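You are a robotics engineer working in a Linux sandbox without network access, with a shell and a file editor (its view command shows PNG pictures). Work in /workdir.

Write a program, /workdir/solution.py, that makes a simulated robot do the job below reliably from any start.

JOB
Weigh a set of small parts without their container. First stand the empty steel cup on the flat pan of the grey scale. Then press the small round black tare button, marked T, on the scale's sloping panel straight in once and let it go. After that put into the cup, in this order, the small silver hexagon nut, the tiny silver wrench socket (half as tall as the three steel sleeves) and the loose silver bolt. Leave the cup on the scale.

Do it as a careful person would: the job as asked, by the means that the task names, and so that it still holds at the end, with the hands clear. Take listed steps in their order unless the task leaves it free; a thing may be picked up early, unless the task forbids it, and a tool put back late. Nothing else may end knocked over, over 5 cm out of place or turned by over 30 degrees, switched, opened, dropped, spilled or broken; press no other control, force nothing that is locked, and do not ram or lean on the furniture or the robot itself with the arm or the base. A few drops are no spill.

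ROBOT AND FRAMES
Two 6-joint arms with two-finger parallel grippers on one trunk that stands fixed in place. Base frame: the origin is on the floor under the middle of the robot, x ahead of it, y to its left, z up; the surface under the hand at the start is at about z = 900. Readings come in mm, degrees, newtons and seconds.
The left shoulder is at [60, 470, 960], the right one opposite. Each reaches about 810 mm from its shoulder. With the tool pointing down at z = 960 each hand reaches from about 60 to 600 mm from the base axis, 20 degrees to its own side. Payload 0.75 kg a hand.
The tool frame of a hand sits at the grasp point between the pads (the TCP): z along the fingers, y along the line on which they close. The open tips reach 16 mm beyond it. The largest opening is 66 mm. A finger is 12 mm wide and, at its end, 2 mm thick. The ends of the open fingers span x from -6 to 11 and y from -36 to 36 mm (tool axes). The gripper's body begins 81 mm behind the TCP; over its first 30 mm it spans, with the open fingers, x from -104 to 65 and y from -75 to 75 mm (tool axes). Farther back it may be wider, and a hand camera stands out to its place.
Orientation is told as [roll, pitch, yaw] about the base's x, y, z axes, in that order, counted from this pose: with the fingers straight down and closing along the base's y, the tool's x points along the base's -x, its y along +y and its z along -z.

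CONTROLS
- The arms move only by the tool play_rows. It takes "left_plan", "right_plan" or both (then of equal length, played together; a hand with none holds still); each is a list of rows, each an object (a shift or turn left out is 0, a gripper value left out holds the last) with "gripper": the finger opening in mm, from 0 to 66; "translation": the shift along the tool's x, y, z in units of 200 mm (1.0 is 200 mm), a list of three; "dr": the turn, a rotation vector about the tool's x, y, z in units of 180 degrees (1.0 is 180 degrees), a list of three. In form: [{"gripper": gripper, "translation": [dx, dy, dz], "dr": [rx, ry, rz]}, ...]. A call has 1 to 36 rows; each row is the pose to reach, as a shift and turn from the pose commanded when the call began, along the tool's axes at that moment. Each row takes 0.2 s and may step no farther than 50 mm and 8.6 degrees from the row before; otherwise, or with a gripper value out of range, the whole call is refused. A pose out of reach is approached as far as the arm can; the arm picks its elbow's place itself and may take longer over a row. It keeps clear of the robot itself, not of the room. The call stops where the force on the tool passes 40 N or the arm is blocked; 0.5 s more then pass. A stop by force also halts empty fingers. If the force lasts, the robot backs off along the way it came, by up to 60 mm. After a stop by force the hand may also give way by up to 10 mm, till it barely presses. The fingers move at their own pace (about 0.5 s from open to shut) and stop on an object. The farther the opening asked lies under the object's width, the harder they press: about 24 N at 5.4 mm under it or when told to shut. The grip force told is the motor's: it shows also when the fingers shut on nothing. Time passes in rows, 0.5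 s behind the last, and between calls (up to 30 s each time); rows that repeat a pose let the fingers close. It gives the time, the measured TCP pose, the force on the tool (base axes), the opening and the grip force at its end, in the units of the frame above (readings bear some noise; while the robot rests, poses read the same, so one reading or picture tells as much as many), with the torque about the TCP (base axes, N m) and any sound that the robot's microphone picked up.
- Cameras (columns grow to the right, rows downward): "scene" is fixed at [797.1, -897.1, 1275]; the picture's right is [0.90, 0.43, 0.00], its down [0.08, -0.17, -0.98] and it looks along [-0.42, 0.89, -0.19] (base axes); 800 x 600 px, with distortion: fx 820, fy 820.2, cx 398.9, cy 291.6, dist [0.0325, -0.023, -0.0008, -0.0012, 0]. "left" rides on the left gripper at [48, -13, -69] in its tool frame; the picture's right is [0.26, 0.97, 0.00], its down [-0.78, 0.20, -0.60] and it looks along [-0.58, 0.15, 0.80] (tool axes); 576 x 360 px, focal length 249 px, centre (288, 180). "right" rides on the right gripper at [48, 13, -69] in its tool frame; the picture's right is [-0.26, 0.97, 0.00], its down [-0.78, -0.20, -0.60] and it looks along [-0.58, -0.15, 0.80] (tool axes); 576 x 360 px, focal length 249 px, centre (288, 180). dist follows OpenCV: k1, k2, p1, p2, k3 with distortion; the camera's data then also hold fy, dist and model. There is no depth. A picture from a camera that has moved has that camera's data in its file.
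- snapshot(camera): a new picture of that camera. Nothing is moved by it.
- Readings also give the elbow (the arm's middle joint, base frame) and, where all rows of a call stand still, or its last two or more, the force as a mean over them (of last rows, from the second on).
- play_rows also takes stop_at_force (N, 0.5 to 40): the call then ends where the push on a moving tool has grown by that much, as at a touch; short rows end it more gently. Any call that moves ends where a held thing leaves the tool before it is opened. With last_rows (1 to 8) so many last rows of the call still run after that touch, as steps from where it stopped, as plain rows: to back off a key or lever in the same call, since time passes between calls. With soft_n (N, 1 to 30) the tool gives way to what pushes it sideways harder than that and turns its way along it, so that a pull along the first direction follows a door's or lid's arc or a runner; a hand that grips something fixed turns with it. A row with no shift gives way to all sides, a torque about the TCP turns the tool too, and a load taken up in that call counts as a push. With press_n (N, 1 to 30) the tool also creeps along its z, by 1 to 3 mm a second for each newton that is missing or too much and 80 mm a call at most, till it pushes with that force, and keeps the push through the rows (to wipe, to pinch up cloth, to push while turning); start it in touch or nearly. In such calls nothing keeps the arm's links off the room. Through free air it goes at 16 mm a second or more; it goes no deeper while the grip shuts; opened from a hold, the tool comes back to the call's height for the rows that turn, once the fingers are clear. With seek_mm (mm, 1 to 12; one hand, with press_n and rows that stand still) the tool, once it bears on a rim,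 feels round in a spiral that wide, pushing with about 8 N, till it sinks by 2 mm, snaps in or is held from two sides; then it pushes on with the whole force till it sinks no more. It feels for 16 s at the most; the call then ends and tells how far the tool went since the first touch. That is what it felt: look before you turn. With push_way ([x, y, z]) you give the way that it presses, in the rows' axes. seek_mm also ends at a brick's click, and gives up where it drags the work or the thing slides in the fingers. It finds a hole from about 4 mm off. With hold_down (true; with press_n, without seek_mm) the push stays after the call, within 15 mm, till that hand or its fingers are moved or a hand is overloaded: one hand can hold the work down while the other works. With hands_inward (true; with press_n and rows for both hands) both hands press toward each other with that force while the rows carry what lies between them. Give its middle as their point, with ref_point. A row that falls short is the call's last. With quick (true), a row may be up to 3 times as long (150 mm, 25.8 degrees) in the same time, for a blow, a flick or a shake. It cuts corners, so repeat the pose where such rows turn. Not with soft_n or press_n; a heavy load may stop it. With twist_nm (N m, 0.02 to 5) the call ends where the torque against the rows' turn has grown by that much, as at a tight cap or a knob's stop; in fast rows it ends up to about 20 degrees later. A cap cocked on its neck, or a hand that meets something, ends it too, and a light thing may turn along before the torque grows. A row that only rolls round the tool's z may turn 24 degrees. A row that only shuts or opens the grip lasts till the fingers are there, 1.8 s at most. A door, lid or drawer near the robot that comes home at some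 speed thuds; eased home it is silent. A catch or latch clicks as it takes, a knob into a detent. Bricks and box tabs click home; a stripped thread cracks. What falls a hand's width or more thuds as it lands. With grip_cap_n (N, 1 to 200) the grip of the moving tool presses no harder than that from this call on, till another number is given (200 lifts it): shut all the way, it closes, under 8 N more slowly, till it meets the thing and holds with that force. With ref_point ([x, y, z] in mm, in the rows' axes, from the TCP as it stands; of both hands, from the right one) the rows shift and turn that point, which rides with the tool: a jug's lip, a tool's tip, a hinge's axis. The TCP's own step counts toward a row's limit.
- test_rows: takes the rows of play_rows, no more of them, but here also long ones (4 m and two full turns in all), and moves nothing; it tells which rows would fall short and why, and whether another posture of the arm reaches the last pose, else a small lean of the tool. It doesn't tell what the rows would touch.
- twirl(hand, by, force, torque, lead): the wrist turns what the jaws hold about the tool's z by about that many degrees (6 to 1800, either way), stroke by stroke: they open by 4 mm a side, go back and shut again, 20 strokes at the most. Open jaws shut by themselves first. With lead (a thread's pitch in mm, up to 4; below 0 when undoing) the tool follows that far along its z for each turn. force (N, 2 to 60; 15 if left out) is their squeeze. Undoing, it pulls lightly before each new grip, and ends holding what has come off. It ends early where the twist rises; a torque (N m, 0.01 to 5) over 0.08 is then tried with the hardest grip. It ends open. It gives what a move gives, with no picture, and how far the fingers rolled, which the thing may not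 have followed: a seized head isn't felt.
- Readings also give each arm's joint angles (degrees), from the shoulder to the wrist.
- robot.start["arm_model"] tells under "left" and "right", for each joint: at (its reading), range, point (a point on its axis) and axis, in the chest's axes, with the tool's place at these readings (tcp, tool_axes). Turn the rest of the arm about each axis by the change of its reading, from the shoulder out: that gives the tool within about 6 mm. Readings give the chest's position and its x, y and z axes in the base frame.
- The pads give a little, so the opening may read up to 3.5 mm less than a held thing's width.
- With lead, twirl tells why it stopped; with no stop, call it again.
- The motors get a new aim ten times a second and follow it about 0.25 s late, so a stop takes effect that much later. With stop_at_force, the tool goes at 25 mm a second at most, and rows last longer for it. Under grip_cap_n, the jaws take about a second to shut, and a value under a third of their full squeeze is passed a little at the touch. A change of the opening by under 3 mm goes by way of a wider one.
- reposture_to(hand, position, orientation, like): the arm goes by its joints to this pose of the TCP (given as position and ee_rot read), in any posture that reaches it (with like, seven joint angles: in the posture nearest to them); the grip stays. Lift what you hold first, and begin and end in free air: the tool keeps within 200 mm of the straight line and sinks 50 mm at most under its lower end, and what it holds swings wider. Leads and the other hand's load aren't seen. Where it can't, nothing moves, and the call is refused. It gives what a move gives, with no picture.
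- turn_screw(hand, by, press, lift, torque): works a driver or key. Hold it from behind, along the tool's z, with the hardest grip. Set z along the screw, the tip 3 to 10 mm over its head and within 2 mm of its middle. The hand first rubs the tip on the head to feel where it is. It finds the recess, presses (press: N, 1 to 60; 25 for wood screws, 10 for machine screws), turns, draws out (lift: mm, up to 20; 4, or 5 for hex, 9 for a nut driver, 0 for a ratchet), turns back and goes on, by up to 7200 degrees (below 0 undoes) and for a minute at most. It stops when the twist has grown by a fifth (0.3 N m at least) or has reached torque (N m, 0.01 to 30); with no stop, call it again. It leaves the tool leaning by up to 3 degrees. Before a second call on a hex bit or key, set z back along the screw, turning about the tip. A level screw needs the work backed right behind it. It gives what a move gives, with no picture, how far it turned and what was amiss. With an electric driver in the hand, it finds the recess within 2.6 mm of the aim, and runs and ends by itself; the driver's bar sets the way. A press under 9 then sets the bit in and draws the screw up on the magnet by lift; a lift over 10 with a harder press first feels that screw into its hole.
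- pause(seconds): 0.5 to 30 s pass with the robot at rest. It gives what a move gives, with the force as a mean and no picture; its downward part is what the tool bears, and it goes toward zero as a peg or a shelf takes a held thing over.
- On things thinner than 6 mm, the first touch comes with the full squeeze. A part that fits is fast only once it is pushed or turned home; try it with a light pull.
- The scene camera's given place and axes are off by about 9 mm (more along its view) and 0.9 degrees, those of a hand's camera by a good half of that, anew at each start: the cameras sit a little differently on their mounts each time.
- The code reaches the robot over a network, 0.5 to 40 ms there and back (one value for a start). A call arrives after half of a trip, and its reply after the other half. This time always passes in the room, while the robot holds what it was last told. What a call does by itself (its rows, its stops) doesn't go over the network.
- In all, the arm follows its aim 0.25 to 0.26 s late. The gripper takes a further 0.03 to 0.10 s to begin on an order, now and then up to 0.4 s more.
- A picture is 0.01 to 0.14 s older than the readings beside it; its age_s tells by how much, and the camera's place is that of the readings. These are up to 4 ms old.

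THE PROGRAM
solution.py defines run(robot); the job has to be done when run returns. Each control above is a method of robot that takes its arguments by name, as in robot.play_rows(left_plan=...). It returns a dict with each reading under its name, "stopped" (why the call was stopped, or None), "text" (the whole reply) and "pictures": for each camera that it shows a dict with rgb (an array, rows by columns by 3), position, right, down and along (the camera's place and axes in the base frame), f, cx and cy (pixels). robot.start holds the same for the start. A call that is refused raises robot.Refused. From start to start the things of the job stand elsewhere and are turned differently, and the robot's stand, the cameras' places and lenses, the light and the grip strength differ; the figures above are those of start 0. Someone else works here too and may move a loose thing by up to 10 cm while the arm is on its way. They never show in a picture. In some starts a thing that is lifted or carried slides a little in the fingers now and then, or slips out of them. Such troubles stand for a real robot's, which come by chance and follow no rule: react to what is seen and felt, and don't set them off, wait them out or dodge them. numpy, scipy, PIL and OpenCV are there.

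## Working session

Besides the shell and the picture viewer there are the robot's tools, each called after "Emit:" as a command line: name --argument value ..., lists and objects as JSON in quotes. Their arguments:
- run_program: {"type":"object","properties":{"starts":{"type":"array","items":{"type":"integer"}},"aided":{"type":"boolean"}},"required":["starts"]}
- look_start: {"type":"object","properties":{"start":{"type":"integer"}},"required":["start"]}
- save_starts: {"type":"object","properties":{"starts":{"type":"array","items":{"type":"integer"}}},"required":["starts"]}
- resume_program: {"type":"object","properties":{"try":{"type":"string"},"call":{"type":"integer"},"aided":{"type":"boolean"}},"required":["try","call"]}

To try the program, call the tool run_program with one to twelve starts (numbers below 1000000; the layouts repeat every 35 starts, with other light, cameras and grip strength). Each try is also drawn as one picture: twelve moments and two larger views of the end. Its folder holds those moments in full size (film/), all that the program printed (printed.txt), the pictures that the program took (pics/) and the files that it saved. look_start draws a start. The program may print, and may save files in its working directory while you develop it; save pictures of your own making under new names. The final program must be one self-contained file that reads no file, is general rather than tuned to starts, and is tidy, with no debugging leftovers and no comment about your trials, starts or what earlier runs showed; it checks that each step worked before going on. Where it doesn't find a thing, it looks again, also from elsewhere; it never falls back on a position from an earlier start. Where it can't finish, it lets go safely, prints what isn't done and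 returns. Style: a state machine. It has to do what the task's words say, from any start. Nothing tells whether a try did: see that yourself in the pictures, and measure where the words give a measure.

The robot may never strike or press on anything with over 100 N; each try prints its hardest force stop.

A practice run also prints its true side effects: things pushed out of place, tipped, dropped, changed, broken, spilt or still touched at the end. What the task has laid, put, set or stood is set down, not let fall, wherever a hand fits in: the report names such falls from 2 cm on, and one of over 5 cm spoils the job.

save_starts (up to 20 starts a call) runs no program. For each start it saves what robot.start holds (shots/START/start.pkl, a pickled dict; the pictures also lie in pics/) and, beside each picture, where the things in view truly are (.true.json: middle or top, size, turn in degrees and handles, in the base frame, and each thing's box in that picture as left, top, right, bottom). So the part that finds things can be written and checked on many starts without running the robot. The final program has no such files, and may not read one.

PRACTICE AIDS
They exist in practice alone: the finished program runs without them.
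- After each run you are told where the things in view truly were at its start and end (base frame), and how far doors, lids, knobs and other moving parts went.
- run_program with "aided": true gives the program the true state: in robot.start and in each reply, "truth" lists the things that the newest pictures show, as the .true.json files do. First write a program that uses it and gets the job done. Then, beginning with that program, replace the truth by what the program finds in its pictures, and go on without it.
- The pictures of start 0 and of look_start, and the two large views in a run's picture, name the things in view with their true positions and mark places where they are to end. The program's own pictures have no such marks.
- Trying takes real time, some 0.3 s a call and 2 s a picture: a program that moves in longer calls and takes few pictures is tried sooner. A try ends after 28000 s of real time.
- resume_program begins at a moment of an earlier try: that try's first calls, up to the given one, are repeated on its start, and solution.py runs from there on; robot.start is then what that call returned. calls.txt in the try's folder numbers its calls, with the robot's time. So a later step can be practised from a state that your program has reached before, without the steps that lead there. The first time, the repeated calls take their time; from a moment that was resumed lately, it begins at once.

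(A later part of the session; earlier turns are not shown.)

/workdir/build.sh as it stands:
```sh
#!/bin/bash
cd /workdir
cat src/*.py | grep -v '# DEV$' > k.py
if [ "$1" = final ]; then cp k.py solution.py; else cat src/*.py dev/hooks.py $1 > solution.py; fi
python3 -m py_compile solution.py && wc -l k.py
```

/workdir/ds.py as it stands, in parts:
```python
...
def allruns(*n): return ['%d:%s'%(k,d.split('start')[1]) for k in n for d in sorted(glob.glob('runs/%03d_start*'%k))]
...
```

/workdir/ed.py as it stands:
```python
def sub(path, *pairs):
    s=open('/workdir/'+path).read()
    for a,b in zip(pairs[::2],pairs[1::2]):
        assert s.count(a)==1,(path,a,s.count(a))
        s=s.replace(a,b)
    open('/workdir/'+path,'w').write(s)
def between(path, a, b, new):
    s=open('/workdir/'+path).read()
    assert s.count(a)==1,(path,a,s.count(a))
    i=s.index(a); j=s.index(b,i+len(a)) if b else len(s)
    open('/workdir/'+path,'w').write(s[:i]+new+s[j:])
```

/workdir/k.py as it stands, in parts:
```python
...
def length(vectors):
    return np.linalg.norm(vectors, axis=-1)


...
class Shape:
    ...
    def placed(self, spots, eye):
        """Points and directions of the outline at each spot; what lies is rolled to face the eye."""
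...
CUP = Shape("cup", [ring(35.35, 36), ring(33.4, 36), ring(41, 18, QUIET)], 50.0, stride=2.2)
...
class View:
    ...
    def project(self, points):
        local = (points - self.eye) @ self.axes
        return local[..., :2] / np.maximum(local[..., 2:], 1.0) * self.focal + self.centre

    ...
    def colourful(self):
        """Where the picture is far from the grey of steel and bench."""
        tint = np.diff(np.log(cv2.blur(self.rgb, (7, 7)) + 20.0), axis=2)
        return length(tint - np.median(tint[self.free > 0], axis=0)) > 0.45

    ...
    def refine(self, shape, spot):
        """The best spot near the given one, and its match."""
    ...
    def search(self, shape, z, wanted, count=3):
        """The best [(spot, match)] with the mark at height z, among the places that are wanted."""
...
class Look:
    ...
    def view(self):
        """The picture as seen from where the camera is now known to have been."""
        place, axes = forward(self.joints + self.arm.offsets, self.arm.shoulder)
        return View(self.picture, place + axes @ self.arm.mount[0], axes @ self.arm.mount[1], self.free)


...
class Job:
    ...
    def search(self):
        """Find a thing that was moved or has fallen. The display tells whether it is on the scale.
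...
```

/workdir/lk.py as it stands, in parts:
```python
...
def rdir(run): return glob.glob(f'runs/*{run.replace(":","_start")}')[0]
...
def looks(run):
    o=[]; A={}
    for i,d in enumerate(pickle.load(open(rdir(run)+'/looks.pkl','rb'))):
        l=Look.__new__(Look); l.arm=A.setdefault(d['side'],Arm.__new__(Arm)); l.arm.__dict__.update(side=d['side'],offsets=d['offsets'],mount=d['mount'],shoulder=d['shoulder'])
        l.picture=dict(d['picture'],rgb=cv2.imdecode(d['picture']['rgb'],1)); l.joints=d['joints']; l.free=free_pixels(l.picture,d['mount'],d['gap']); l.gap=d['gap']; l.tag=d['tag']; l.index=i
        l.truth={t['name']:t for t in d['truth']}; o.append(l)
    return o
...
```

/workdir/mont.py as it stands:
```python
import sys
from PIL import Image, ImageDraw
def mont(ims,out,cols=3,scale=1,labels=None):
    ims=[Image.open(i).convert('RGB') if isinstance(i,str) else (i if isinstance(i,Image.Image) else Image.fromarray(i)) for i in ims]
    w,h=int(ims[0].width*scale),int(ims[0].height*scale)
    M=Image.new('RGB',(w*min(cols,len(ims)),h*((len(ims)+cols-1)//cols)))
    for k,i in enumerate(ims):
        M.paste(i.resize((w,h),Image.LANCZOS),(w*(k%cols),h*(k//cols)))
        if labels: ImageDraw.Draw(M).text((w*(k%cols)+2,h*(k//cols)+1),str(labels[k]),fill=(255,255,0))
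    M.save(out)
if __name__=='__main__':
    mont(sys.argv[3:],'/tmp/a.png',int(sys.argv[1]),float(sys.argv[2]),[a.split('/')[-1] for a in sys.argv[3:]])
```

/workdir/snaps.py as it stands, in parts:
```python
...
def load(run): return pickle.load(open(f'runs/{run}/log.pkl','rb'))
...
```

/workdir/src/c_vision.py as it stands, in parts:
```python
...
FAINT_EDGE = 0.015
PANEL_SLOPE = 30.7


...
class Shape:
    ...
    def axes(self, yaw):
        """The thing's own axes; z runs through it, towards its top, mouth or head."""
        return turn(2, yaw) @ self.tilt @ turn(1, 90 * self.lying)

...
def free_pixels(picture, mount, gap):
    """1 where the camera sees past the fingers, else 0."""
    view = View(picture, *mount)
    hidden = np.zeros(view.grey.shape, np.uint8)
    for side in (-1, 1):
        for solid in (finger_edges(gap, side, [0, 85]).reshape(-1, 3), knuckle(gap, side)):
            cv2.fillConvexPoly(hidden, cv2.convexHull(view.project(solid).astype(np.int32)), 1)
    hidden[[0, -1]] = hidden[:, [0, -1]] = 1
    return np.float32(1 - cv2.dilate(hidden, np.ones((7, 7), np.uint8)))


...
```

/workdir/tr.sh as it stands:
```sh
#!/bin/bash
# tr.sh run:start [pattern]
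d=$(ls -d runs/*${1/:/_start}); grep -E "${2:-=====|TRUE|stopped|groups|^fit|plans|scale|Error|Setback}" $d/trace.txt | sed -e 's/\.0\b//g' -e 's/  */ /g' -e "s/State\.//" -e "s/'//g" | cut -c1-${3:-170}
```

Emit:
run_program --starts '[24,30,31,32,33,34,40,42]' --aided true

```text
start 24: the program ran to its end; ended at 419 s after 210 calls; force stops 0; side effects: none; picture: runs/015_start24/film.png
truly, at the start (base frame, mm): steel cup middle [377.0, -3.0, 925.0], turned 74.0 degrees; parts scale pan top [510.0, 300.0, 1005.0], turned -90.0 degrees; parts scale tare button middle [346.0, 240.0, 964.0], slid to -0.0 (shut 0.0, open 2.0); nut middle [463.0, -41.0, 904.0], turned 80.0 degrees; socket middle [502.0, -54.0, 914.0], turned 56.0 degrees; bolt middle [452.0, -187.0, 909.0], turned -45.0 degrees; parts scale middle [490.0, 300.0, 1110.0], turned -90.0 degrees; cracked sleeve middle [548.0, -160.0, 927.0], turned -50.0 degrees; steel sleeve middle [555.0, -220.0, 927.0], turned -70.0 degrees; steel sleeve middle [550.0, -280.0, 927.0], turned -90.0 degrees; oil brush middle [620.0, -30.0, 907.0], turned 0.0 degrees; steel blank middle [640.0, -120.0, 906.0], turned -88.0 degrees
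truly, at the end (base frame, mm): steel cup middle [471.0, 295.0, 1030.0], turned 112.0 degrees; parts scale pan top [510.0, 300.0, 1005.0], turned -90.0 degrees; parts scale tare button middle [346.0, 240.0, 964.0], slid to -0.0 (shut 0.0, open 2.0); hand brush middle [339.0, 600.0, 939.0], turned 0.0 degrees; parts scale middle [490.0, 300.0, 1110.0], turned -90.0 degrees; vee block middle [575.0, -530.0, 944.0], turned -86.0 degrees; vee block middle [560.0, -375.0, 922.0], turned -2.0 degrees; wire wheel deburrer plug middle [600.0, 637.0, 985.0], turned 0.0 degrees; steel sleeve middle [550.0, -280.0, 927.0], turned -90.0 degrees; steel sleeve middle [555.0, -220.0, 927.0], turned -70.0 degrees; setup block middle [565.0, -775.0, 934.0], turned 2.0 degrees; cracked sleeve middle [548.0, -160.0, 927.0], turned -50.0 degrees; wire wheel deburrer cord middle [682.0, 555.0, 908.0]
truly, parts that move: parts scale tare button slides from 0 (shut) to 2 (open) mm: -0 at the start, -0 to 2 on the way, -0 at the end; ink pad lid turns from 0 (shut) to 175 (open) degrees: -0 at the start, -0 to -0 on the way, -0 at the end; press ram slides from 0 (shut) to 40 (open) mm: 0 at the start, 0 to 0 on the way, 0 at the end

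start 30: the program ran to its end; ended at 380 s after 188 calls; force stops 0; side effects: none; picture: runs/015_start30/film.png
truly, at the start (base frame, mm): steel cup middle [553.0, 114.0, 925.0], turned 74.0 degrees; parts scale pan top [560.0, 350.0, 1005.0], turned -90.0 degrees; parts scale tare button middle [396.0, 290.0, 964.0], slid to -0.0 (shut 0.0, open 2.0); nut middle [450.0, 128.0, 904.0], turned 175.0 degrees; socket middle [490.0, -82.0, 914.0], turned 126.0 degrees; bolt middle [507.0, -20.0, 909.0], turned 11.0 degrees; parts scale middle [540.0, 350.0, 1110.0], turned -90.0 degrees; vee block middle [625.0, -480.0, 944.0], turned -86.0 degrees; vee block middle [610.0, -325.0, 922.0], turned -2.0 degrees; right bench drawer middle [494.0, -469.0, 754.0], slid to 0.0 (shut 0.0, open 360.0); steel sleeve middle [600.0, -230.0, 927.0], turned -90.0 degrees
truly, at the end (base frame, mm): steel cup middle [523.0, 349.0, 1030.0], turned 92.0 degrees; parts scale pan top [560.0, 350.0, 1005.0], turned -90.0 degrees; parts scale tare button middle [396.0, 290.0, 964.0], slid to -0.0 (shut 0.0, open 2.0); hand brush middle [389.0, 650.0, 939.0], turned 0.0 degrees; parts scale middle [540.0, 350.0, 1110.0], turned -90.0 degrees; vee block middle [625.0, -480.0, 944.0], turned -86.0 degrees; vee block middle [610.0, -325.0, 922.0], turned -2.0 degrees; wire wheel deburrer plug middle [650.0, 687.0, 985.0], turned 0.0 degrees; steel sleeve middle [600.0, -230.0, 927.0], turned -90.0 degrees; right bench drawer middle [494.0, -469.0, 754.0], slid to 0.0 (shut 0.0, open 360.0)
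truly, parts that move: parts scale tare button slides from 0 (shut) to 2 (open) mm: -0 at the start, -0 to 2 on the way, -0 at the end; right bench drawer slides from 0 (shut) to 360 (open) mm: 0 at the start, 0 to 0 on the way, 0 at the end; left bench drawer slides from 0 (shut) to 360 (open) mm: 0 at the start, 0 to 0 on the way, 0 at the end; ink pad lid turns from 0 (shut) to 175 (open) degrees: -0 at the start, -0 to -0 on the way, -0 at the end; wire wheel turns from 0 (shut) to 360 (open) degrees: 0 at the start, 0 to 0 on the way, 0 at the end; deburrer power button slides from 0 (shut) to 4 (open) mm: -0 at the start, -0 to -0 on the way, -0 at the end
approach: the socket is not where it was

start 31: the program ran to its end; ended at 372 s after 190 calls; force stops 0; side effects: none; picture: runs/015_start31/film.png
truly, at the start (base frame, mm): steel cup middle [428.0, 76.0, 925.0], turned 76.0 degrees; parts scale pan top [510.0, 300.0, 1005.0], turned -90.0 degrees; parts scale tare button middle [346.0, 240.0, 964.0], slid to -0.0 (shut 0.0, open 2.0); nut middle [263.0, -40.0, 904.0], turned 45.0 degrees; socket middle [287.0, 87.0, 914.0], turned -7.0 degrees; bolt middle [438.0, -162.0, 909.0], turned -31.0 degrees; parts scale middle [490.0, 300.0, 1110.0], turned -90.0 degrees; cracked sleeve middle [548.0, -160.0, 927.0], turned -50.0 degrees; steel sleeve middle [555.0, -220.0, 927.0], turned -70.0 degrees; steel sleeve middle [550.0, -280.0, 927.0], turned -90.0 degrees; oil brush middle [620.0, -30.0, 907.0], turned 0.0 degrees; steel blank middle [640.0, -120.0, 906.0], turned -88.0 degrees
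truly, at the end (base frame, mm): steel cup middle [472.0, 302.0, 1030.0], turned 105.0 degrees; parts scale pan top [510.0, 300.0, 1005.0], turned -90.0 degrees; parts scale tare button middle [346.0, 240.0, 964.0], slid to -0.0 (shut 0.0, open 2.0); bolt middle [469.0, 303.0, 1028.0], turned -111.0 degrees; hand brush middle [339.0, 600.0, 939.0], turned 0.0 degrees; parts scale middle [490.0, 300.0, 1110.0], turned -90.0 degrees; vee block middle [560.0, -375.0, 922.0], turned -2.0 degrees; wire wheel deburrer plug middle [600.0, 637.0, 985.0], turned 0.0 degrees; steel sleeve middle [550.0, -280.0, 927.0], turned -90.0 degrees; steel sleeve middle [555.0, -220.0, 927.0], turned -70.0 degrees
truly, parts that move: parts scale tare button slides from 0 (shut) to 2 (open) mm: -0 at the start, -0 to 2 on the way, -0 at the end; ink pad lid turns from 0 (shut) to 175 (open) degrees: -0 at the start, -0 to -0 on the way, -0 at the end; deburrer power button slides from 0 (shut) to 4 (open) mm: -0 at the start, -0 to -0 on the way, -0 at the end; left bench drawer slides from 0 (shut) to 360 (open) mm: 0 at the start, 0 to 0 on the way, 0 at the end

start 32: the program ran to its end; ended at 381 s after 201 calls; force stops 0; side effects: none; picture: runs/015_start32/film.png
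truly, at the start (base frame, mm): steel cup middle [450.0, 28.0, 925.0], turned 20.0 degrees; parts scale pan top [510.0, 300.0, 1005.0], turned -90.0 degrees; parts scale tare button middle [346.0, 240.0, 964.0], slid to -0.0 (shut 0.0, open 2.0); nut middle [328.0, -83.0, 904.0], turned -50.0 degrees; socket middle [375.0, 95.0, 914.0], turned 123.0 degrees; bolt middle [559.0, -88.0, 909.0], turned 24.0 degrees; parts scale middle [490.0, 300.0, 1110.0], turned -90.0 degrees; cracked sleeve middle [548.0, -160.0, 927.0], turned -50.0 degrees; steel sleeve middle [555.0, -220.0, 927.0], turned -70.0 degrees; steel sleeve middle [550.0, -280.0, 927.0], turned -90.0 degrees; left bench drawer middle [444.0, 271.0, 754.0], slid to 0.0 (shut 0.0, open 360.0); oil brush middle [620.0, -30.0, 907.0], turned 0.0 degrees
truly, at the end (base frame, mm): steel cup middle [473.0, 300.0, 1030.0], turned 36.0 degrees; parts scale pan top [510.0, 300.0, 1005.0], turned -90.0 degrees; parts scale tare button middle [346.0, 240.0, 964.0], slid to -0.0 (shut 0.0, open 2.0); hand brush middle [339.0, 600.0, 939.0], turned 0.0 degrees; parts scale middle [490.0, 300.0, 1110.0], turned -90.0 degrees; vee block middle [575.0, -530.0, 944.0], turned -86.0 degrees; vee block middle [560.0, -375.0, 922.0], turned -2.0 degrees; wire wheel deburrer plug middle [600.0, 637.0, 985.0], turned 0.0 degrees; steel sleeve middle [555.0, -220.0, 927.0], turned -70.0 degrees
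truly, parts that move: parts scale tare button slides from 0 (shut) to 2 (open) mm: -0 at the start, -0 to 2 on the way, -0 at the end; left bench drawer slides from 0 (shut) to 360 (open) mm: 0 at the start, 0 to 0 on the way, 0 at the end; ink pad lid turns from 0 (shut) to 175 (open) degrees: -0 at the start, -0 to -0 on the way, -0 at the end; deburrer power button slides from 0 (shut) to 4 (open) mm: -0 at the start, -0 to -0 on the way, -0 at the end
approach: the cup is not where it was

start 33: the program ran to its end; ended at 331 s after 171 calls; force stops 0; side effects: none; picture: runs/015_start33/film.png
truly, at the start (base frame, mm): steel cup middle [496.0, 177.0, 925.0], turned 94.0 degrees; parts scale pan top [510.0, 400.0, 1005.0], turned -90.0 degrees; parts scale tare button middle [346.0, 340.0, 964.0], slid to -0.0 (shut 0.0, open 2.0); nut middle [268.0, 220.0, 904.0], turned -86.0 degrees; socket middle [398.0, 133.0, 914.0], turned 62.0 degrees; bolt middle [398.0, -45.0, 909.0], turned 17.0 degrees; parts scale middle [490.0, 400.0, 1110.0], turned -90.0 degrees; vee block middle [575.0, -430.0, 944.0], turned -86.0 degrees; vee block middle [560.0, -275.0, 922.0], turned -2.0 degrees; setup block middle [565.0, -675.0, 934.0], turned 2.0 degrees; right bench drawer middle [444.0, -419.0, 754.0], slid to 0.0 (shut 0.0, open 360.0); steel sleeve middle [550.0, -180.0, 927.0], turned -90.0 degrees
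truly, at the end (base frame, mm): steel cup middle [475.0, 399.0, 1030.0], turned 117.0 degrees; parts scale pan top [510.0, 400.0, 1005.0], turned -90.0 degrees; parts scale tare button middle [346.0, 340.0, 964.0], slid to -0.0 (shut 0.0, open 2.0); parts scale middle [490.0, 400.0, 1110.0], turned -90.0 degrees; hand brush middle [339.0, 700.0, 939.0], turned 0.0 degrees; vee block middle [575.0, -430.0, 944.0], turned -86.0 degrees; vee block middle [560.0, -275.0, 922.0], turned -2.0 degrees; setup block middle [565.0, -675.0, 934.0], turned 2.0 degrees; wire wheel deburrer plug middle [600.0, 737.0, 985.0], turned 0.0 degrees; steel sleeve middle [550.0, -180.0, 927.0], turned -90.0 degrees
truly, parts that move: parts scale tare button slides from 0 (shut) to 2 (open) mm: -0 at the start, -0 to 2 on the way, -0 at the end; right bench drawer slides from 0 (shut) to 360 (open) mm: 0 at the start, 0 to 0 on the way, 0 at the end; left bench drawer slides from 0 (shut) to 360 (open) mm: 0 at the start, 0 to 0 on the way, 0 at the end; ink pad lid turns from 0 (shut) to 175 (open) degrees: -0 at the start, -0 to -0 on the way, -0 at the end
approach: the cup is not where it was

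start 34: the program ran to its end; ended at 377 s after 190 calls; force stops 0; side effects: none; picture: runs/015_start34/film.png
truly, at the start (base frame, mm): steel cup middle [517.0, 65.0, 925.0], turned -78.0 degrees; parts scale pan top [560.0, 350.0, 1005.0], turned -90.0 degrees; parts scale tare button middle [396.0, 290.0, 964.0], slid to -0.0 (shut 0.0, open 2.0); nut middle [383.0, 99.0, 904.0], turned 143.0 degrees; socket middle [441.0, 106.0, 914.0], turned 133.0 degrees; bolt middle [532.0, -16.0, 909.0], turned 15.0 degrees; parts scale middle [540.0, 350.0, 1110.0], turned -90.0 degrees; vee block middle [625.0, -480.0, 944.0], turned -86.0 degrees; vee block middle [610.0, -325.0, 922.0], turned -2.0 degrees; hand brush middle [389.0, 650.0, 939.0], turned 0.0 degrees; left bench drawer middle [494.0, 321.0, 754.0], slid to 0.0 (shut 0.0, open 360.0); right bench drawer middle [494.0, -469.0, 754.0], slid to 0.0 (shut 0.0, open 360.0); steel sleeve middle [600.0, -230.0, 927.0], turned -90.0 degrees
truly, at the end (base frame, mm): steel cup middle [523.0, 348.0, 1030.0], turned -54.0 degrees; parts scale pan top [560.0, 350.0, 1005.0], turned -90.0 degrees; parts scale tare button middle [396.0, 290.0, 964.0], slid to -0.0 (shut 0.0, open 2.0); hand brush middle [389.0, 650.0, 939.0], turned 0.0 degrees; parts scale middle [540.0, 350.0, 1110.0], turned -90.0 degrees; vee block middle [625.0, -480.0, 944.0], turned -86.0 degrees; vee block middle [610.0, -325.0, 922.0], turned -2.0 degrees; wire wheel deburrer plug middle [650.0, 687.0, 985.0], turned 0.0 degrees; steel sleeve middle [600.0, -230.0, 927.0], turned -90.0 degrees; right bench drawer middle [494.0, -469.0, 754.0], slid to 0.0 (shut 0.0, open 360.0)
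truly, parts that move: parts scale tare button slides from 0 (shut) to 2 (open) mm: -0 at the start, -0 to 2 on the way, -0 at the end; left bench drawer slides from 0 (shut) to 360 (open) mm: 0 at the start, 0 to 0 on the way, 0 at the end; right bench drawer slides from 0 (shut) to 360 (open) mm: 0 at the start, 0 to 0 on the way, 0 at the end; ink pad lid turns from 0 (shut) to 175 (open) degrees: -0 at the start, -0 to -0 on the way, -0 at the end; wire wheel turns from 0 (shut) to 360 (open) degrees: 0 at the start, 0 to 0 on the way, 0 at the end; deburrer power button slides from 0 (shut) to 4 (open) mm: -0 at the start, -0 to -0 on the way, -0 at the end

start 40: the program ran to its end; ended at 360 s after 190 calls; force stops 0; side effects: none; picture: runs/015_start40/film.png
truly, at the start (base frame, mm): steel cup middle [597.0, 150.0, 925.0], turned -180.0 degrees; parts scale pan top [510.0, 400.0, 1005.0], turned -90.0 degrees; parts scale tare button middle [346.0, 340.0, 964.0], slid to -0.0 (shut 0.0, open 2.0); nut middle [370.0, 200.0, 904.0], turned 38.0 degrees; socket middle [291.0, 87.0, 914.0], turned -2.0 degrees; bolt middle [350.0, 72.0, 909.0], turned 44.0 degrees; parts scale middle [490.0, 400.0, 1110.0], turned -90.0 degrees; vee block middle [575.0, -430.0, 944.0], turned -86.0 degrees; hand brush middle [339.0, 700.0, 939.0], turned 0.0 degrees; vee block middle [560.0, -275.0, 922.0], turned -2.0 degrees; setup block middle [565.0, -675.0, 934.0], turned 2.0 degrees; steel sleeve middle [550.0, -180.0, 927.0], turned -90.0 degrees
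truly, at the end (base frame, mm): steel cup middle [479.0, 399.0, 1030.0], turned -159.0 degrees; parts scale pan top [510.0, 400.0, 1005.0], turned -90.0 degrees; parts scale tare button middle [346.0, 340.0, 964.0], slid to -0.0 (shut 0.0, open 2.0); parts scale middle [490.0, 400.0, 1110.0], turned -90.0 degrees; hand brush middle [339.0, 700.0, 939.0], turned 0.0 degrees; vee block middle [575.0, -430.0, 944.0], turned -86.0 degrees; setup block middle [565.0, -675.0, 934.0], turned 2.0 degrees; wire wheel deburrer plug middle [600.0, 737.0, 985.0], turned 0.0 degrees; steel sleeve middle [550.0, -180.0, 927.0], turned -90.0 degrees
truly, parts that move: parts scale tare button slides from 0 (shut) to 2 (open) mm: -0 at the start, -0 to 2 on the way, -0 at the end; ink pad lid turns from 0 (shut) to 175 (open) degrees: -0 at the start, -0 to -0 on the way, -0 at the end; deburrer power button slides from 0 (shut) to 4 (open) mm: -0 at the start, -0 to -0 on the way, -0 at the end; left bench drawer slides from 0 (shut) to 360 (open) mm: 0 at the start, 0 to 0 on the way, 0 at the end; wire wheel turns from 0 (shut) to 360 (open) degrees: 0 at the start, 0 to 0 on the way, 0 at the end
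fill: stopped in row 14 (left hand): the held thing left the tool; the commanded pose is now the measured one

start 42: the program ran to its end; ended at 459 s after 303 calls; force stops 0; side effects: none; picture: runs/015_start42/film.png
truly, at the start (base frame, mm): steel cup middle [583.0, 171.0, 925.0], turned 112.0 degrees; parts scale pan top [510.0, 400.0, 1005.0], turned -90.0 degrees; parts scale tare button middle [346.0, 340.0, 964.0], slid to -0.0 (shut 0.0, open 2.0); nut middle [285.0, 182.0, 904.0], turned -104.0 degrees; socket middle [321.0, -42.0, 914.0], turned -74.0 degrees; bolt middle [436.0, 121.0, 909.0], turned 168.0 degrees; parts scale middle [490.0, 400.0, 1110.0], turned -90.0 degrees; vee block middle [575.0, -430.0, 944.0], turned -86.0 degrees; vee block middle [560.0, -275.0, 922.0], turned -2.0 degrees; setup block middle [565.0, -675.0, 934.0], turned 2.0 degrees; hand brush middle [339.0, 700.0, 939.0], turned 0.0 degrees; steel sleeve middle [550.0, -180.0, 927.0], turned -90.0 degrees
truly, at the end (base frame, mm): steel cup middle [469.0, 401.0, 1030.0], turned 134.0 degrees; parts scale pan top [510.0, 400.0, 1005.0], turned -90.0 degrees; parts scale tare button middle [346.0, 340.0, 964.0], slid to -0.0 (shut 0.0, open 2.0); nut middle [299.0, 79.0, 904.0], turned -89.0 degrees; socket middle [321.0, -42.0, 914.0], turned -74.0 degrees; bolt middle [436.0, 121.0, 909.0], turned 168.0 degrees; parts scale middle [490.0, 400.0, 1110.0], turned -90.0 degrees; hand brush middle [339.0, 700.0, 939.0], turned 0.0 degrees; vee block middle [575.0, -430.0, 944.0], turned -86.0 degrees; setup block middle [565.0, -675.0, 934.0], turned 2.0 degrees; wire wheel deburrer plug middle [600.0, 737.0, 985.0], turned 0.0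 degrees; steel sleeve middle [550.0, -180.0, 927.0], turned -90.0 degrees
truly, parts that move: parts scale tare button slides from 0 (shut) to 2 (open) mm: -0 at the start, -0 to 2 on the way, -0 at the end; ink pad lid turns from 0 (shut) to 175 (open) degrees: -0 at the start, -0 to -0 on the way, -0 at the end
fill: the cup is not where it was
search: the cup is not to be seen
search: the cup is not to be seen
search: the cup is not to be seen
search: the cup is not to be seen
search: the cup is not to be seen
search: the cup is not to be seen
search: the cup is not to be seen
search: the cup is not to be seen
search: the cup is not to be seen
search: the cup is not to be seen
search: the cup is not to be seen
search: the cup is not to be seen
search: the cup is not to be seen
search: the cup is not to be seen
search: the cup is not to be seen
Not done: put the nut into the cup; put the socket into the cup; put the bolt into the cup
```

```bash
cd /workdir && ./tr.sh 15:42 "groups|fit |Setback|TRUE|=====|adjust|scale" 200 | sed -n 1,62p; python3 lk.py 15:42 3 0.7 "[9,10,20,21,27,31,32,33,34,35,36,37]"
```

```text
===== SURVEY [cup, button, nut, socket, bolt] call 0 cpu 1
 look 0 TRUE cup [583, 171, 925] y112 t0 button [346, 340, 964] yNone tNone nut [285, 182, 904] y-104 t0 socket [321, -42, 914] y-74 t0 bolt [436, 121, 909] y168 t0 
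groups cup 0.66 [575. 168. 950. 0.] 8:0.96,10:0.75 | true [583, 171, 925]
groups nut 1.28 [289. 177. 908. 17.] 12:0.91,6:0.89,7:0.88 | 0.07 [538. 62. 908. 32.] 8:0.47 | true [285, 182, 904]
groups socket 0.61 [326. -44. 928. 52.] 11:0.95,6:0.64,2:0.53 | 0.28 [ 530. -399. 928. 49.] 0:0.68 | true [321, -42, 914]
groups button 0.74 [338. 340. 966. 6.] 12:0.84,5:0.83,4:0.81 | true [346, 340, 964]
adjust [-0.1 0.3 0.2 0.4 0.5 4. ] [-0. -0.4 -0.3 2.9 -0.4 0.1] n 15 miss [0.6 0.8 0.9] [0.4]
groups button 0.77 [342. 342. 966. 0.] 4:0.86,12:0.85,5:0.84 | true [346, 340, 964]
scale [341.5 341.6 966. -0.3] [341.5 341.6 966. 0.4]
groups cup 0.72 [578. 172. 950. 0.] 8:0.95,10:0.87 | true [583, 171, 925]
groups nut 1.35 [282. 184. 908. 13.] 12:0.92,4:0.92,6:0.89 | true [285, 182, 904]
groups socket 0.62 [319. -39. 928. 47.] 11:0.94,6:0.66,2:0.56 | 0.30 [ 525. -378. 928. -10.] 0:0.70 | true [321, -42, 914]
groups bolt 1.27 [431. 126. 908. 352.] 1:0.93,7:0.92,0:0.88 | 0.28 [ 595. -262. 908. -0.] 3:0.68 | true [436, 121, 909]
groups sleeve 0.36 [ 553. -111. 955. 0.] 0:0.76 | 0.26 [ 549. -172. 955. 0.] 0:0.66,3:0.44 | 0.16 [545. -51. 955. 0.] 0:0.55,10:0.46 | 0.03 [568. 159. 955. 0.] 8:0.43 | true 
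adjust [ 0.1 0.4 -0. 0.5 0.6 4. ] [-0.3 -0.3 -0.2 3.3 -0.5 0.1] n 25 miss [0.4 0.8 1.1] [0.4]
===== CHOOSE [cup, button, nut, socket, bolt] call 30 cpu 80
===== APPROACH [cup, button, nut, socket, bolt] call 30 cpu 80
fit cup was [579.7 173.8 950. 0. ] [ 1.1 -0.1 0. 0. ] 0.64 [ 2.4 -1.7 0. 0. ] 0.55 true [583, 171, 925]
adjust [ 0.1 0.5 -0.1 0.5 0.5 4. ] [-0.3 -0.3 -0.3 3.2 -0.5 0.1] n 26 miss [0.4 0.8 1.3] [0.6]
fit cup was [580.8 173.5 950. 0. ] [0.3 0.7 0. 0. ] 0.57 [0.6 0.3 0. 0. ] 0.53 true [583, 171, 925]
adjust [ 0.1 0.5 -0.2 0.6 0.6 4. ] [-0.3 -0.3 -0.3 3.2 -0.5 0.1] n 27 miss [0.4 0.8 1.5] [0.6]
===== GRASP [cup, button, nut, socket, bolt] call 37 cpu 81
 look 16 TRUE cup [582, 172, 926] y113 t1 INHAND [ 4.9 -31.9 21.4]
 look 17 TRUE cup [578, 173, 955] y113 t1 INHAND [ 4.7 -31.7 21.4]
===== CHOOSE [cup, button, nut, socket, bolt] call 44 cpu 81
===== STAND_CUP [cup, button, nut, socket, bolt] call 44 cpu 81
 look 18 TRUE cup [472, 400, 1054] y133 t1 INHAND [ 3.8 -30.8 22.9]
 look 19 TRUE cup [469, 401, 1031] y134 t2 INHAND [ 4.1 -30.3 23. ]
 look 20 TRUE cup [469, 401, 1030] y134 t0 
fit cup was [ 467.8 400.9 1055. 20. ] [ -0.7 2.4 0. -20. ] 0.92 [ -0.7 2.4 0. -20. ] 0.92 true [469, 401, 1030]
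adjust [ 0.1 0.5 -0.2 0.6 0.6 4. ] [-0.3 -0.3 -0.3 3.2 -0.5 0.1] n 28 miss [0.4 0.8 1.5] [0.]
===== CHOOSE [cup, button, nut, socket, bolt] call 53 cpu 81
===== CHECK [cup, button, nut, socket, bolt] call 53 cpu 81
===== CHOOSE [button, nut, socket, bolt] call 55 cpu 81
===== TARE [button, nut, socket, bolt] call 55 cpu 81
fit button was [343.3 342.3 966. 0.4] [ 0. -0.1 0. -0.3] 0.67 true [346, 340, 964]
adjust [ 0.1 0.5 -0.2 0.6 0.6 4. ] [-0.3 -0.3 -0.3 3.2 -0.5 0.1] n 29 miss [0.4 0.8 1.4] [0.1]
fit button was [343.3 342.2 966. 0.1] [-0.1 0.2 0. -0. ] 0.72 true [346, 340, 964]
adjust [ 0.1 0.5 -0.2 0.6 0.6 4. ] [-0.3 -0.3 -0.3 3.2 -0.5 0.1] n 30 miss [0.4 0.8 1.5] [0.2]
===== CHECK [button, nut, socket, bolt] call 64 cpu 81
===== CHOOSE [nut, socket, bolt] call 67 cpu 81
===== APPROACH [nut, socket, bolt] call 67 cpu 81
fit nut was [283.6 184.6 908. 12.8] [ 0.8 -0.3 0. 3.3] 0.94 true [285, 182, 904]
adjust [ 0.1 0.5 -0.2 0.6 0.5 4. ] [-0.4 -0.3 -0.3 3.2 -0.5 0.1] n 31 miss [0.4 1. 1.6] [0.7]
fit nut was [284.1 184.3 908. 16.1] [ 0.4 -0.3 0. 0.7] 0.92 true [285, 182, 904]
adjust [ 0.1 0.5 -0.1 0.6 0.5 4. ] [-0.4 -0.3 -0.3 3.1 -0.4 0.1] n 32 miss [0.4 0.9 1.6] [0.4]
===== GRASP [nut, socket, bolt] call 74 cpu 82
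 look 27 TRUE nut [284, 182, 904] y-103 t0 INHAND [ 5.4 -1.2 9.6]
 look 28 TRUE nut [284, 182, 938] y-104 t0 INHAND [ 4.7 -1.1 9.8]
===== CHOOSE [nut, socket, bolt] call 81 cpu 82
===== FILL [nut, socket, bolt] call 81 cpu 82
 look 29 TRUE nut [448, 401, 1122] y-31 t20 INHAND [ 5.2 1. 10.1]
fit cup was [ 467.6 403.3 1055. 0. ] true [469, 401, 1030]
Setback the cup is not where it was
===== RECOVER [nut, socket, bolt] call 84 cpu 83
===== CHOOSE [nut, socket, bolt] call 86 cpu 83
===== SEARCH [nut, socket, bolt] call 86 cpu 83
 look 30 TRUE nut [436, 405, 1148] y-32 t30 INHAND [ 4.6 1.5 10.5]
groups none
 look 31 TRUE nut [484, 450, 1146] y-25 t30 INHAND [5.9 2.3 9.9]
groups none
 look 32 TRUE nut [394, 423, 1145] y-30 t30 INHAND [ 4.7 1. 11.1]
```

View /tmp/a.png

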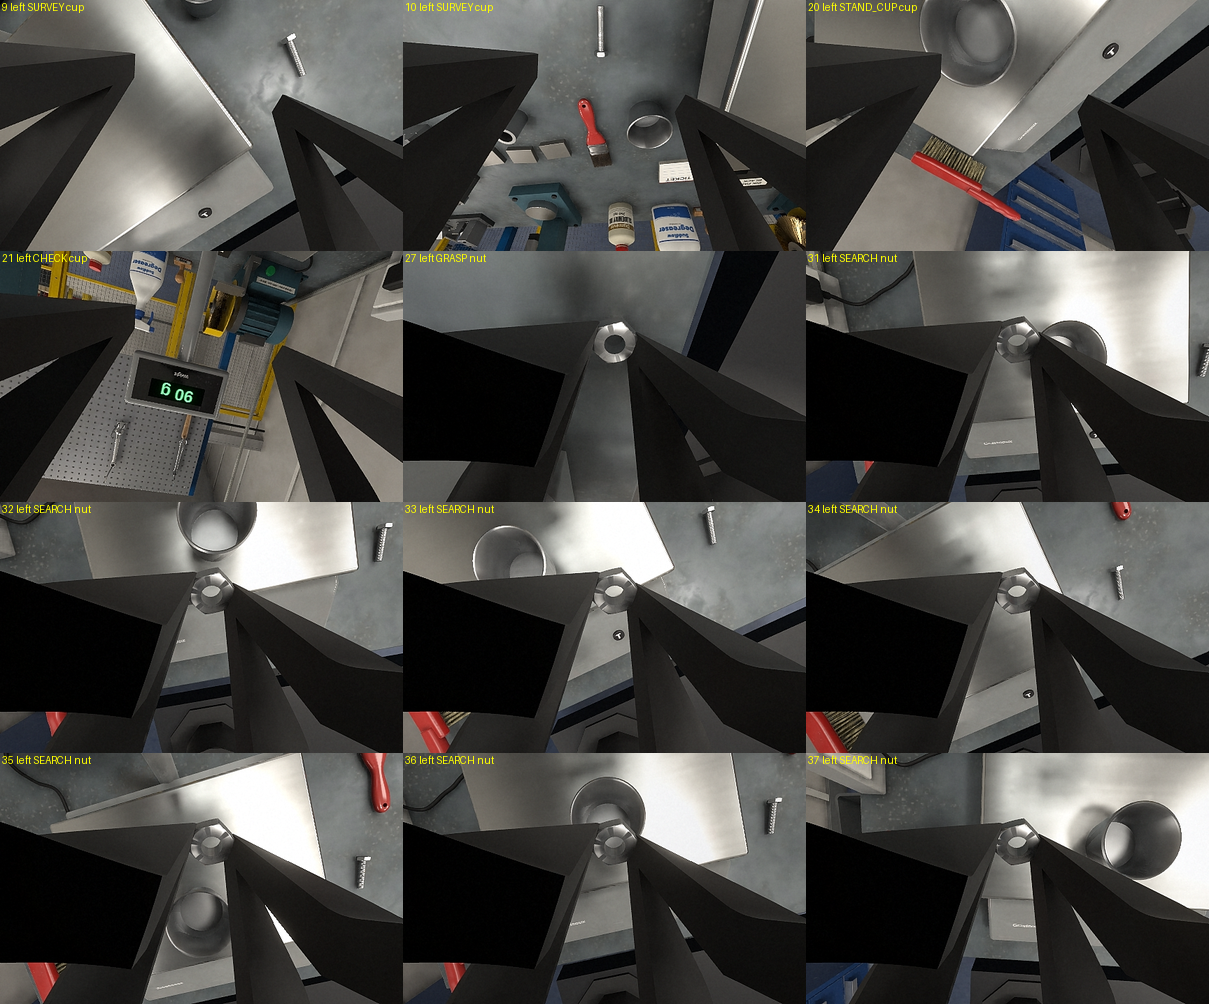

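```bash
cd /workdir && python3 - <<'E'
from lk import *
L=looks('15:42')
ims=[];labs=[]
for i in (29,30,32,33,36,37):
    l=L[i]; v=l.view(); sp=np.array([467.6,403.3,1055,0])
    f=v.search(CUP,1055,lambda q: length(q[:,:2]-sp[:2])<30)
    print(i,l.gap,f,v.refine(CUP,sp), v.colourful().mean(), v.project(sp[:3]), l.arm.mount[0])
    J=v.rgb.copy(); J[v.free==0,2]=120; J[v.colourful(),1]=200
    for u in v.project(CUP.placed(sp[None],v.eye)[0][0]): cv2.circle(J,tuple(int(x) for x in u),1,(255,0,0),-1)
    ims.append(J); labs.append(str(i))
mont(ims,'/tmp/a.png',2,1.0,labs)
E
```

```text
29 15.4 [] (array([ 467.6,  403.3, 1055. ,    0. ]), np.float64(0.0)) 0.003187692901234568 [287.5  78.7] [ 32.8 -12.7 -58.3]
30 15.4 [] (array([ 467.6,  403.3, 1055. ,    0. ]), np.float64(0.0)) 0.004243827160493827 [292.3  91.2] [ 32.8 -12.7 -58.3]
32 15.4 [] (array([ 467.6,  403.3, 1055. ,    0. ]), np.float64(0.0)) 0.003433641975308642 [309.5  13.7] [ 32.8 -12.7 -58.3]
33 15.4 [] (array([ 467.6,  403.3, 1055. ,    0. ]), np.float64(0.0)) 0.011646412037037037 [150.1  88.4] [ 32.8 -12.7 -58.3]
36 15.4 [] (array([ 467.6,  403.3, 1055. ,    0. ]), np.float64(0.0)) 0.00427758487654321 [292.   90.7] [ 32.8 -12.7 -58.3]
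37 15.4 [] (array([ 467.6,  403.3, 1055. ,    0. ]), np.float64(0.0)) 0.010281635802469135 [480.6 126.3] [ 32.8 -12.7 -58.3]
```

View /tmp/a.png

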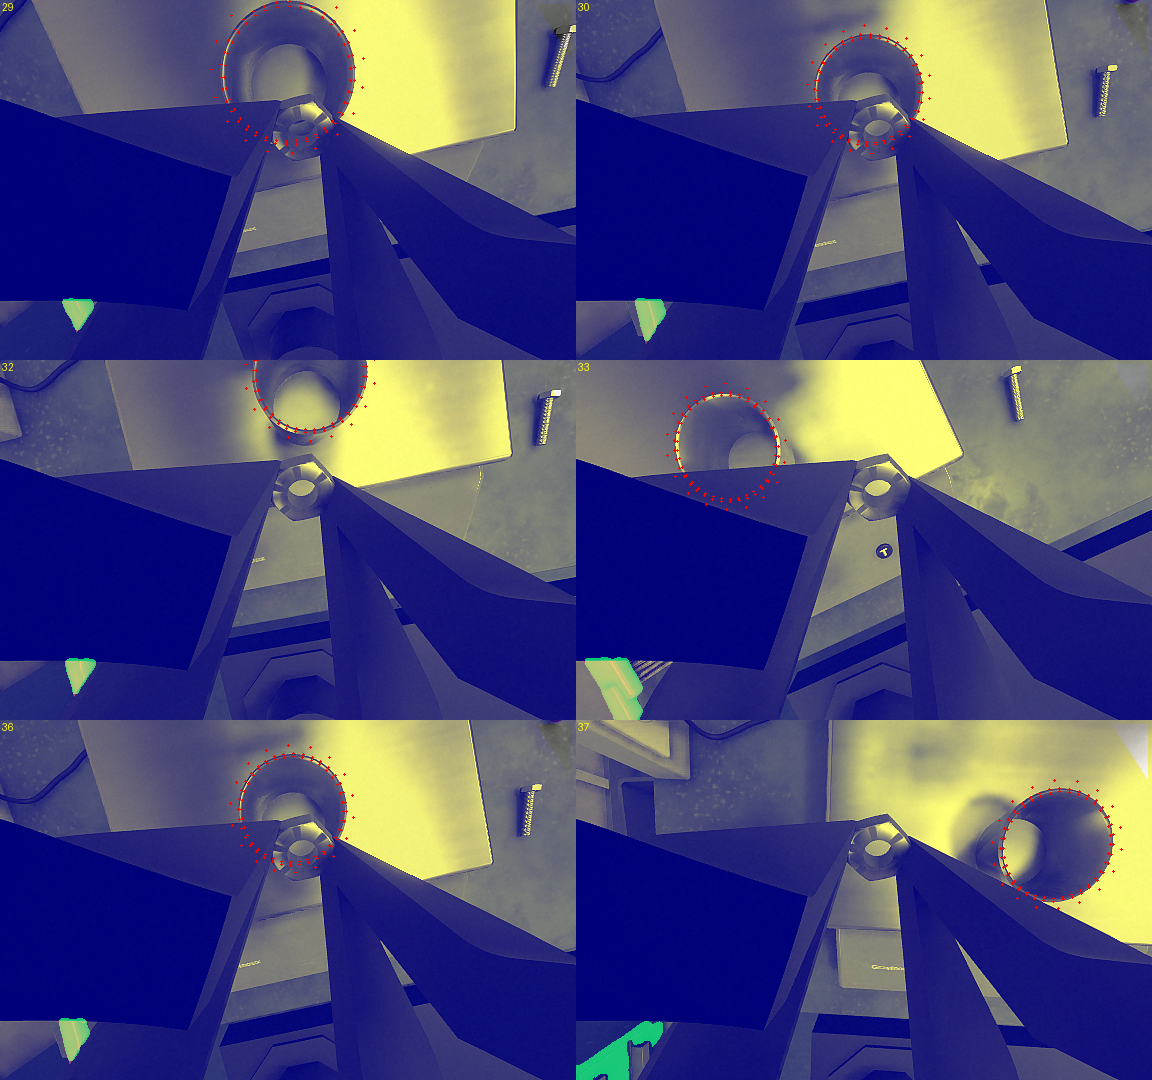

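```bash
cd /workdir && python3 - <<'E'
from ed import *
sub('src/c_vision.py','''            cv2.fillConvexPoly(hidden, cv2.convexHull(view.project(solid).astype(np.int32)), 1)
''','''            points = np.linspace(solid, solid[:, None], 20).reshape(-1, 3)
            points = points[(points - view.eye) @ view.axes[:, 2] > NEAREST_SEEN]
            if len(points):
                cv2.fillConvexPoly(hidden, cv2.convexHull(view.project(points).astype(np.int32)), 1)
''','''PANEL_SLOPE = 30.7
''','''NEAREST_SEEN = 8.0  # mm before a camera
PANEL_SLOPE = 30.7
''')
E
./build.sh; python3 - <<'E'
from ds import *
R=[]
for run in allruns(9,10,12,13,14,15):
    d=pickle.load(open(rdir(run)+'/looks.pkl','rb'))
    m=[x['mount'] for x in d if x['side']=='left'][0]
    R.append((m[0]@[-.58,.15,.8],run,m[0]))
R.sort(key=lambda r:-r[0])
print([(r[1],r[2].round()) for r in R[:8]+R[-2:]])
ims=[];labs=[]
for _,run,m in R[:5]+R[-1:]:
    L=looks(run)
    for cond in (lambda l:l.tag=='FILL nut' and l.gap<20, lambda l:l.tag=='FILL bolt' and l.gap<20, lambda l:l.tag=='APPROACH cup' and l.gap<40):
        ls=[l for l in L if cond(l) and l.arm.side=='left'] or [L[5]]
        v=ls[0].view(); J=v.rgb.copy(); J[v.free==0,2]=120; ims.append(J); labs.append(run)
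mont(ims,'/tmp/a.png',3,0.55,labs)
E
```

```text
1290 k.py
[('15:42', array([ 33., -13., -58.])), ('15:31', array([ 40.,  -8., -59.])), ('13:26', array([ 42., -10., -62.])), ('9:8', array([ 40., -19., -61.])), ('10:11', array([ 40., -18., -68.])), ('10:1', array([ 42., -10., -69.])), ('9:25', array([ 47., -17., -65.])), ('14:27', array([ 47., -12., -68.])), ('10:14', array([ 59., -16., -78.])), ('13:14', array([ 59., -16., -78.]))]
```

View /tmp/a.png

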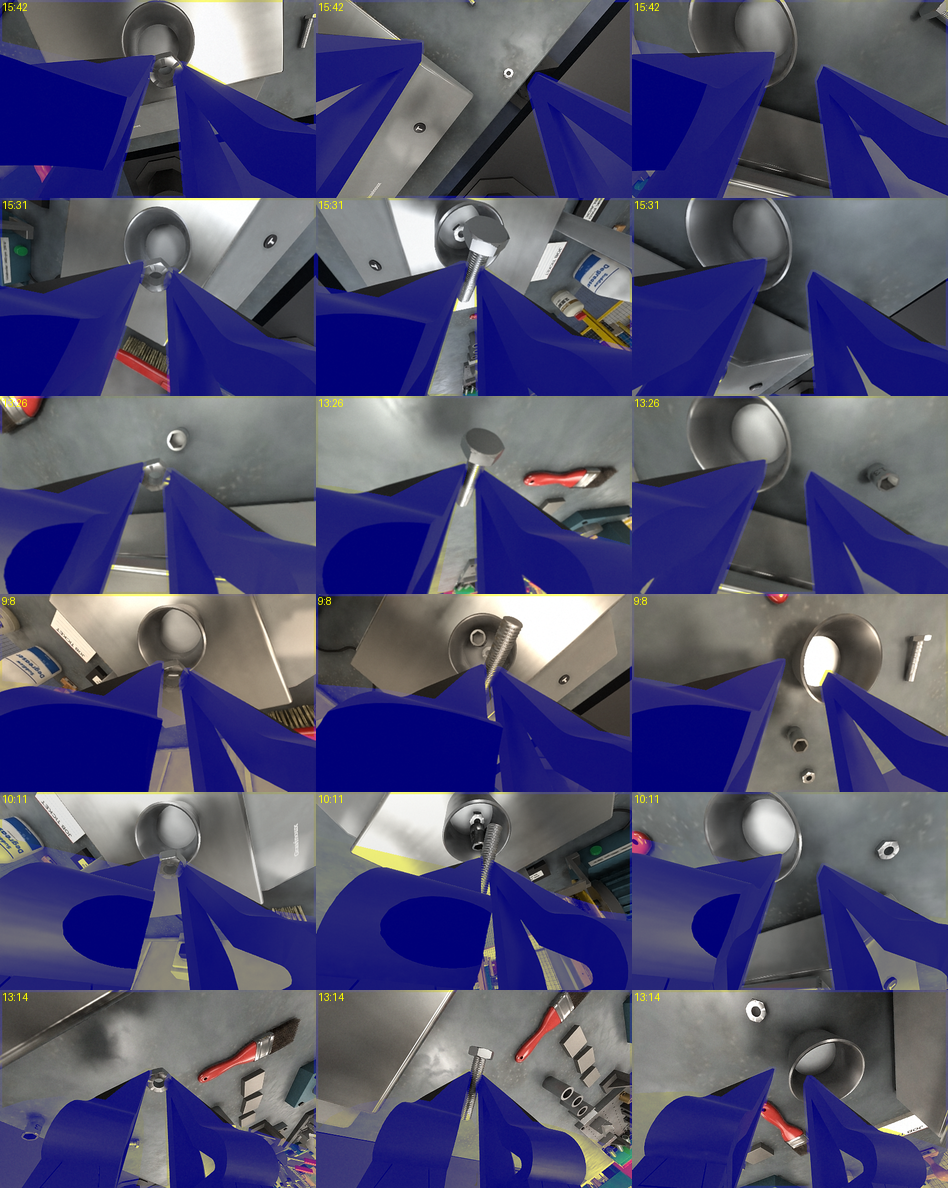

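Emit:
save_starts --starts '[100,101,102,103,104,105,106,107,108,109,110,111,112,113,114,115,116,117,118,119]'

```text
shots/100: start.pkl, pics/000_scene.true.json, pics/000_right.true.json, pics/000_left.true.json
shots/101: start.pkl, pics/000_scene.true.json, pics/000_right.true.json, pics/000_left.true.json
shots/102: start.pkl, pics/000_scene.true.json, pics/000_right.true.json, pics/000_left.true.json
shots/103: start.pkl, pics/000_scene.true.json, pics/000_right.true.json, pics/000_left.true.json
shots/104: start.pkl, pics/000_scene.true.json, pics/000_right.true.json, pics/000_left.true.json
shots/105: start.pkl, pics/000_scene.true.json, pics/000_right.true.json, pics/000_left.true.json
shots/106: start.pkl, pics/000_scene.true.json, pics/000_right.true.json, pics/000_left.true.json
shots/107: start.pkl, pics/000_scene.true.json, pics/000_right.true.json, pics/000_left.true.json
shots/108: start.pkl, pics/000_scene.true.json, pics/000_right.true.json, pics/000_left.true.json
shots/109: start.pkl, pics/000_scene.true.json, pics/000_right.true.json, pics/000_left.true.json
shots/110: start.pkl, pics/000_scene.true.json, pics/000_right.true.json, pics/000_left.true.json
shots/111: start.pkl, pics/000_scene.true.json, pics/000_right.true.json, pics/000_left.true.json
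shots/112: start.pkl, pics/000_scene.true.json, pics/000_right.true.json, pics/000_left.true.json
shots/113: start.pkl, pics/000_scene.true.json, pics/000_right.true.json, pics/000_left.true.json
shots/114: start.pkl, pics/000_scene.true.json, pics/000_right.true.json, pics/000_left.true.json
shots/115: start.pkl, pics/000_scene.true.json, pics/000_right.true.json, pics/000_left.true.json
shots/116: start.pkl, pics/000_scene.true.json, pics/000_right.true.json, pics/000_left.true.json
shots/117: start.pkl, pics/000_scene.true.json, pics/000_right.true.json, pics/000_left.true.json
shots/118: start.pkl, pics/000_scene.true.json, pics/000_right.true.json, pics/000_left.true.json
shots/119: start.pkl, pics/000_scene.true.json, pics/000_right.true.json, pics/000_left.true.json
```

```bash
cd /workdir && python3 au.py 15 2>&1 | cut -c1-420; ls shots | wc -l
```

```text
15:24 | ev c 1.22/0.18 n 1.29/0.04 s 0.91/0.19 b 0.80/0.12 | fit cu 0.69 bu 0.64 nu 0.87 so 0.89 bo 0.70 | fall n 25>13 s 32>25 b 36>28 | end n r15 z13 t0 s r10 z17 t89 b r2 z28 t35 cupshift 5 | room 3.3 3.0 2.7 | disp 90.0/99.6 | clicks 1 dz 2.4 | setbacks 0
15:30 | ev c 0.54/0.12 n 1.21 s 0.79/0.15 b 1.12/0.26 | fit cu 0.63 bu 0.71 nu 0.81 so 0.73 bo 0.84 | fall n 28>13 s 36>17 b 36>31 | end n r14 z13 t0 s r10 z17 t88 b r3 z31 t19 cupshift 2 | room 3.0 2.5 5.2 | disp 89.9/99.7 | clicks 1 dz 2.4 | setbacks 1
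15:31 | ev c 1.21/0.06 n 1.05/0.11 s 0.93/0.17 b 0.87/0.22 | fit cu 0.56 bu 0.68 nu 0.89 so 0.75 bo 0.72 | fall n 27>13 s 33>29 b 37>28 | end n r14 z13 t0 s r13 z23 t46 b r3 z28 t24 cupshift 4 | room 2.0 4.0 1.2 | disp 90.4/99.6 | clicks 1 dz 1.7 | setbacks 0
15:32 | ev c 1.27/0.15 n 1.25/0.12 s 1.29/0.29 b 0.79/0.12 | fit cu 0.67 bu 0.67 nu 0.92 so 0.37 bo 0.72 | fall n 28>13 s 34>23 b 34>27 | end n r3 z13 t0 s r18 z23 t0 b r1 z27 t28 cupshift 2 | room 3.4 4.0 2.9 | disp 90.1/99.5 | clicks 1 dz 2.5 | setbacks 1
15:33 | ev c 0.98 n 0.99/0.05 s 1.11/0.21 b 1.05/0.63 | fit cu 0.64 bu 0.73 nu 0.83 so 0.72 bo 0.80 | fall n 28>13 s 33>23 b 42>28 | end n r5 z13 t0 s r18 z23 t0 b r1 z28 t23 cupshift 2 | room 3.1 4.2 5.0 | disp 90.0/99.5 | clicks 1 dz 2.5 | setbacks 1
15:34 | ev c 1.14/0.10 n 1.17/0.07 s 0.85/0.17 b 0.94/0.26 | fit cu 0.63 bu 0.70 nu 0.87 so 0.54 bo 0.69 | fall n 26>13 s 33>29 b 40>28 | end n r3 z13 t0 s r20 z29 t12 b r1 z28 t24 cupshift 3 | room 2.8 4.3 2.1 | disp 89.3/99.4 | clicks 1 dz 2.9 | setbacks 0
15:40 | ev c 0.52/0.18 n 1.34/0.11 s 1.07/0.26 b 1.17/0.17 | fit cu 0.61 bu 0.64 nu 0.89 so 0.68 bo 0.70 | fall n 25>13 s 27>23 b 37>28 | end n r9 z17 t90 s r18 z23 t0 b r1 z28 t154 cupshift 3 | room 3.2 4.5 4.4 1.5 | disp 89.1/99.1 | clicks 1 dz 3.4 | setbacks 1
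15:42 | ev c 0.72 n 1.35 s 0.62/0.30 b 1.27/0.28 | fit cu 0.57 bu 0.67 nu 0.92 so - bo - | fall | end n r364 z-96 t0 s r467 z-86 t0 b r281 z-91 t0 cupshift 0 | room 1.9 | disp 39.3/99.3 | clicks 1 dz 1.1 | setbacks 16
60
```

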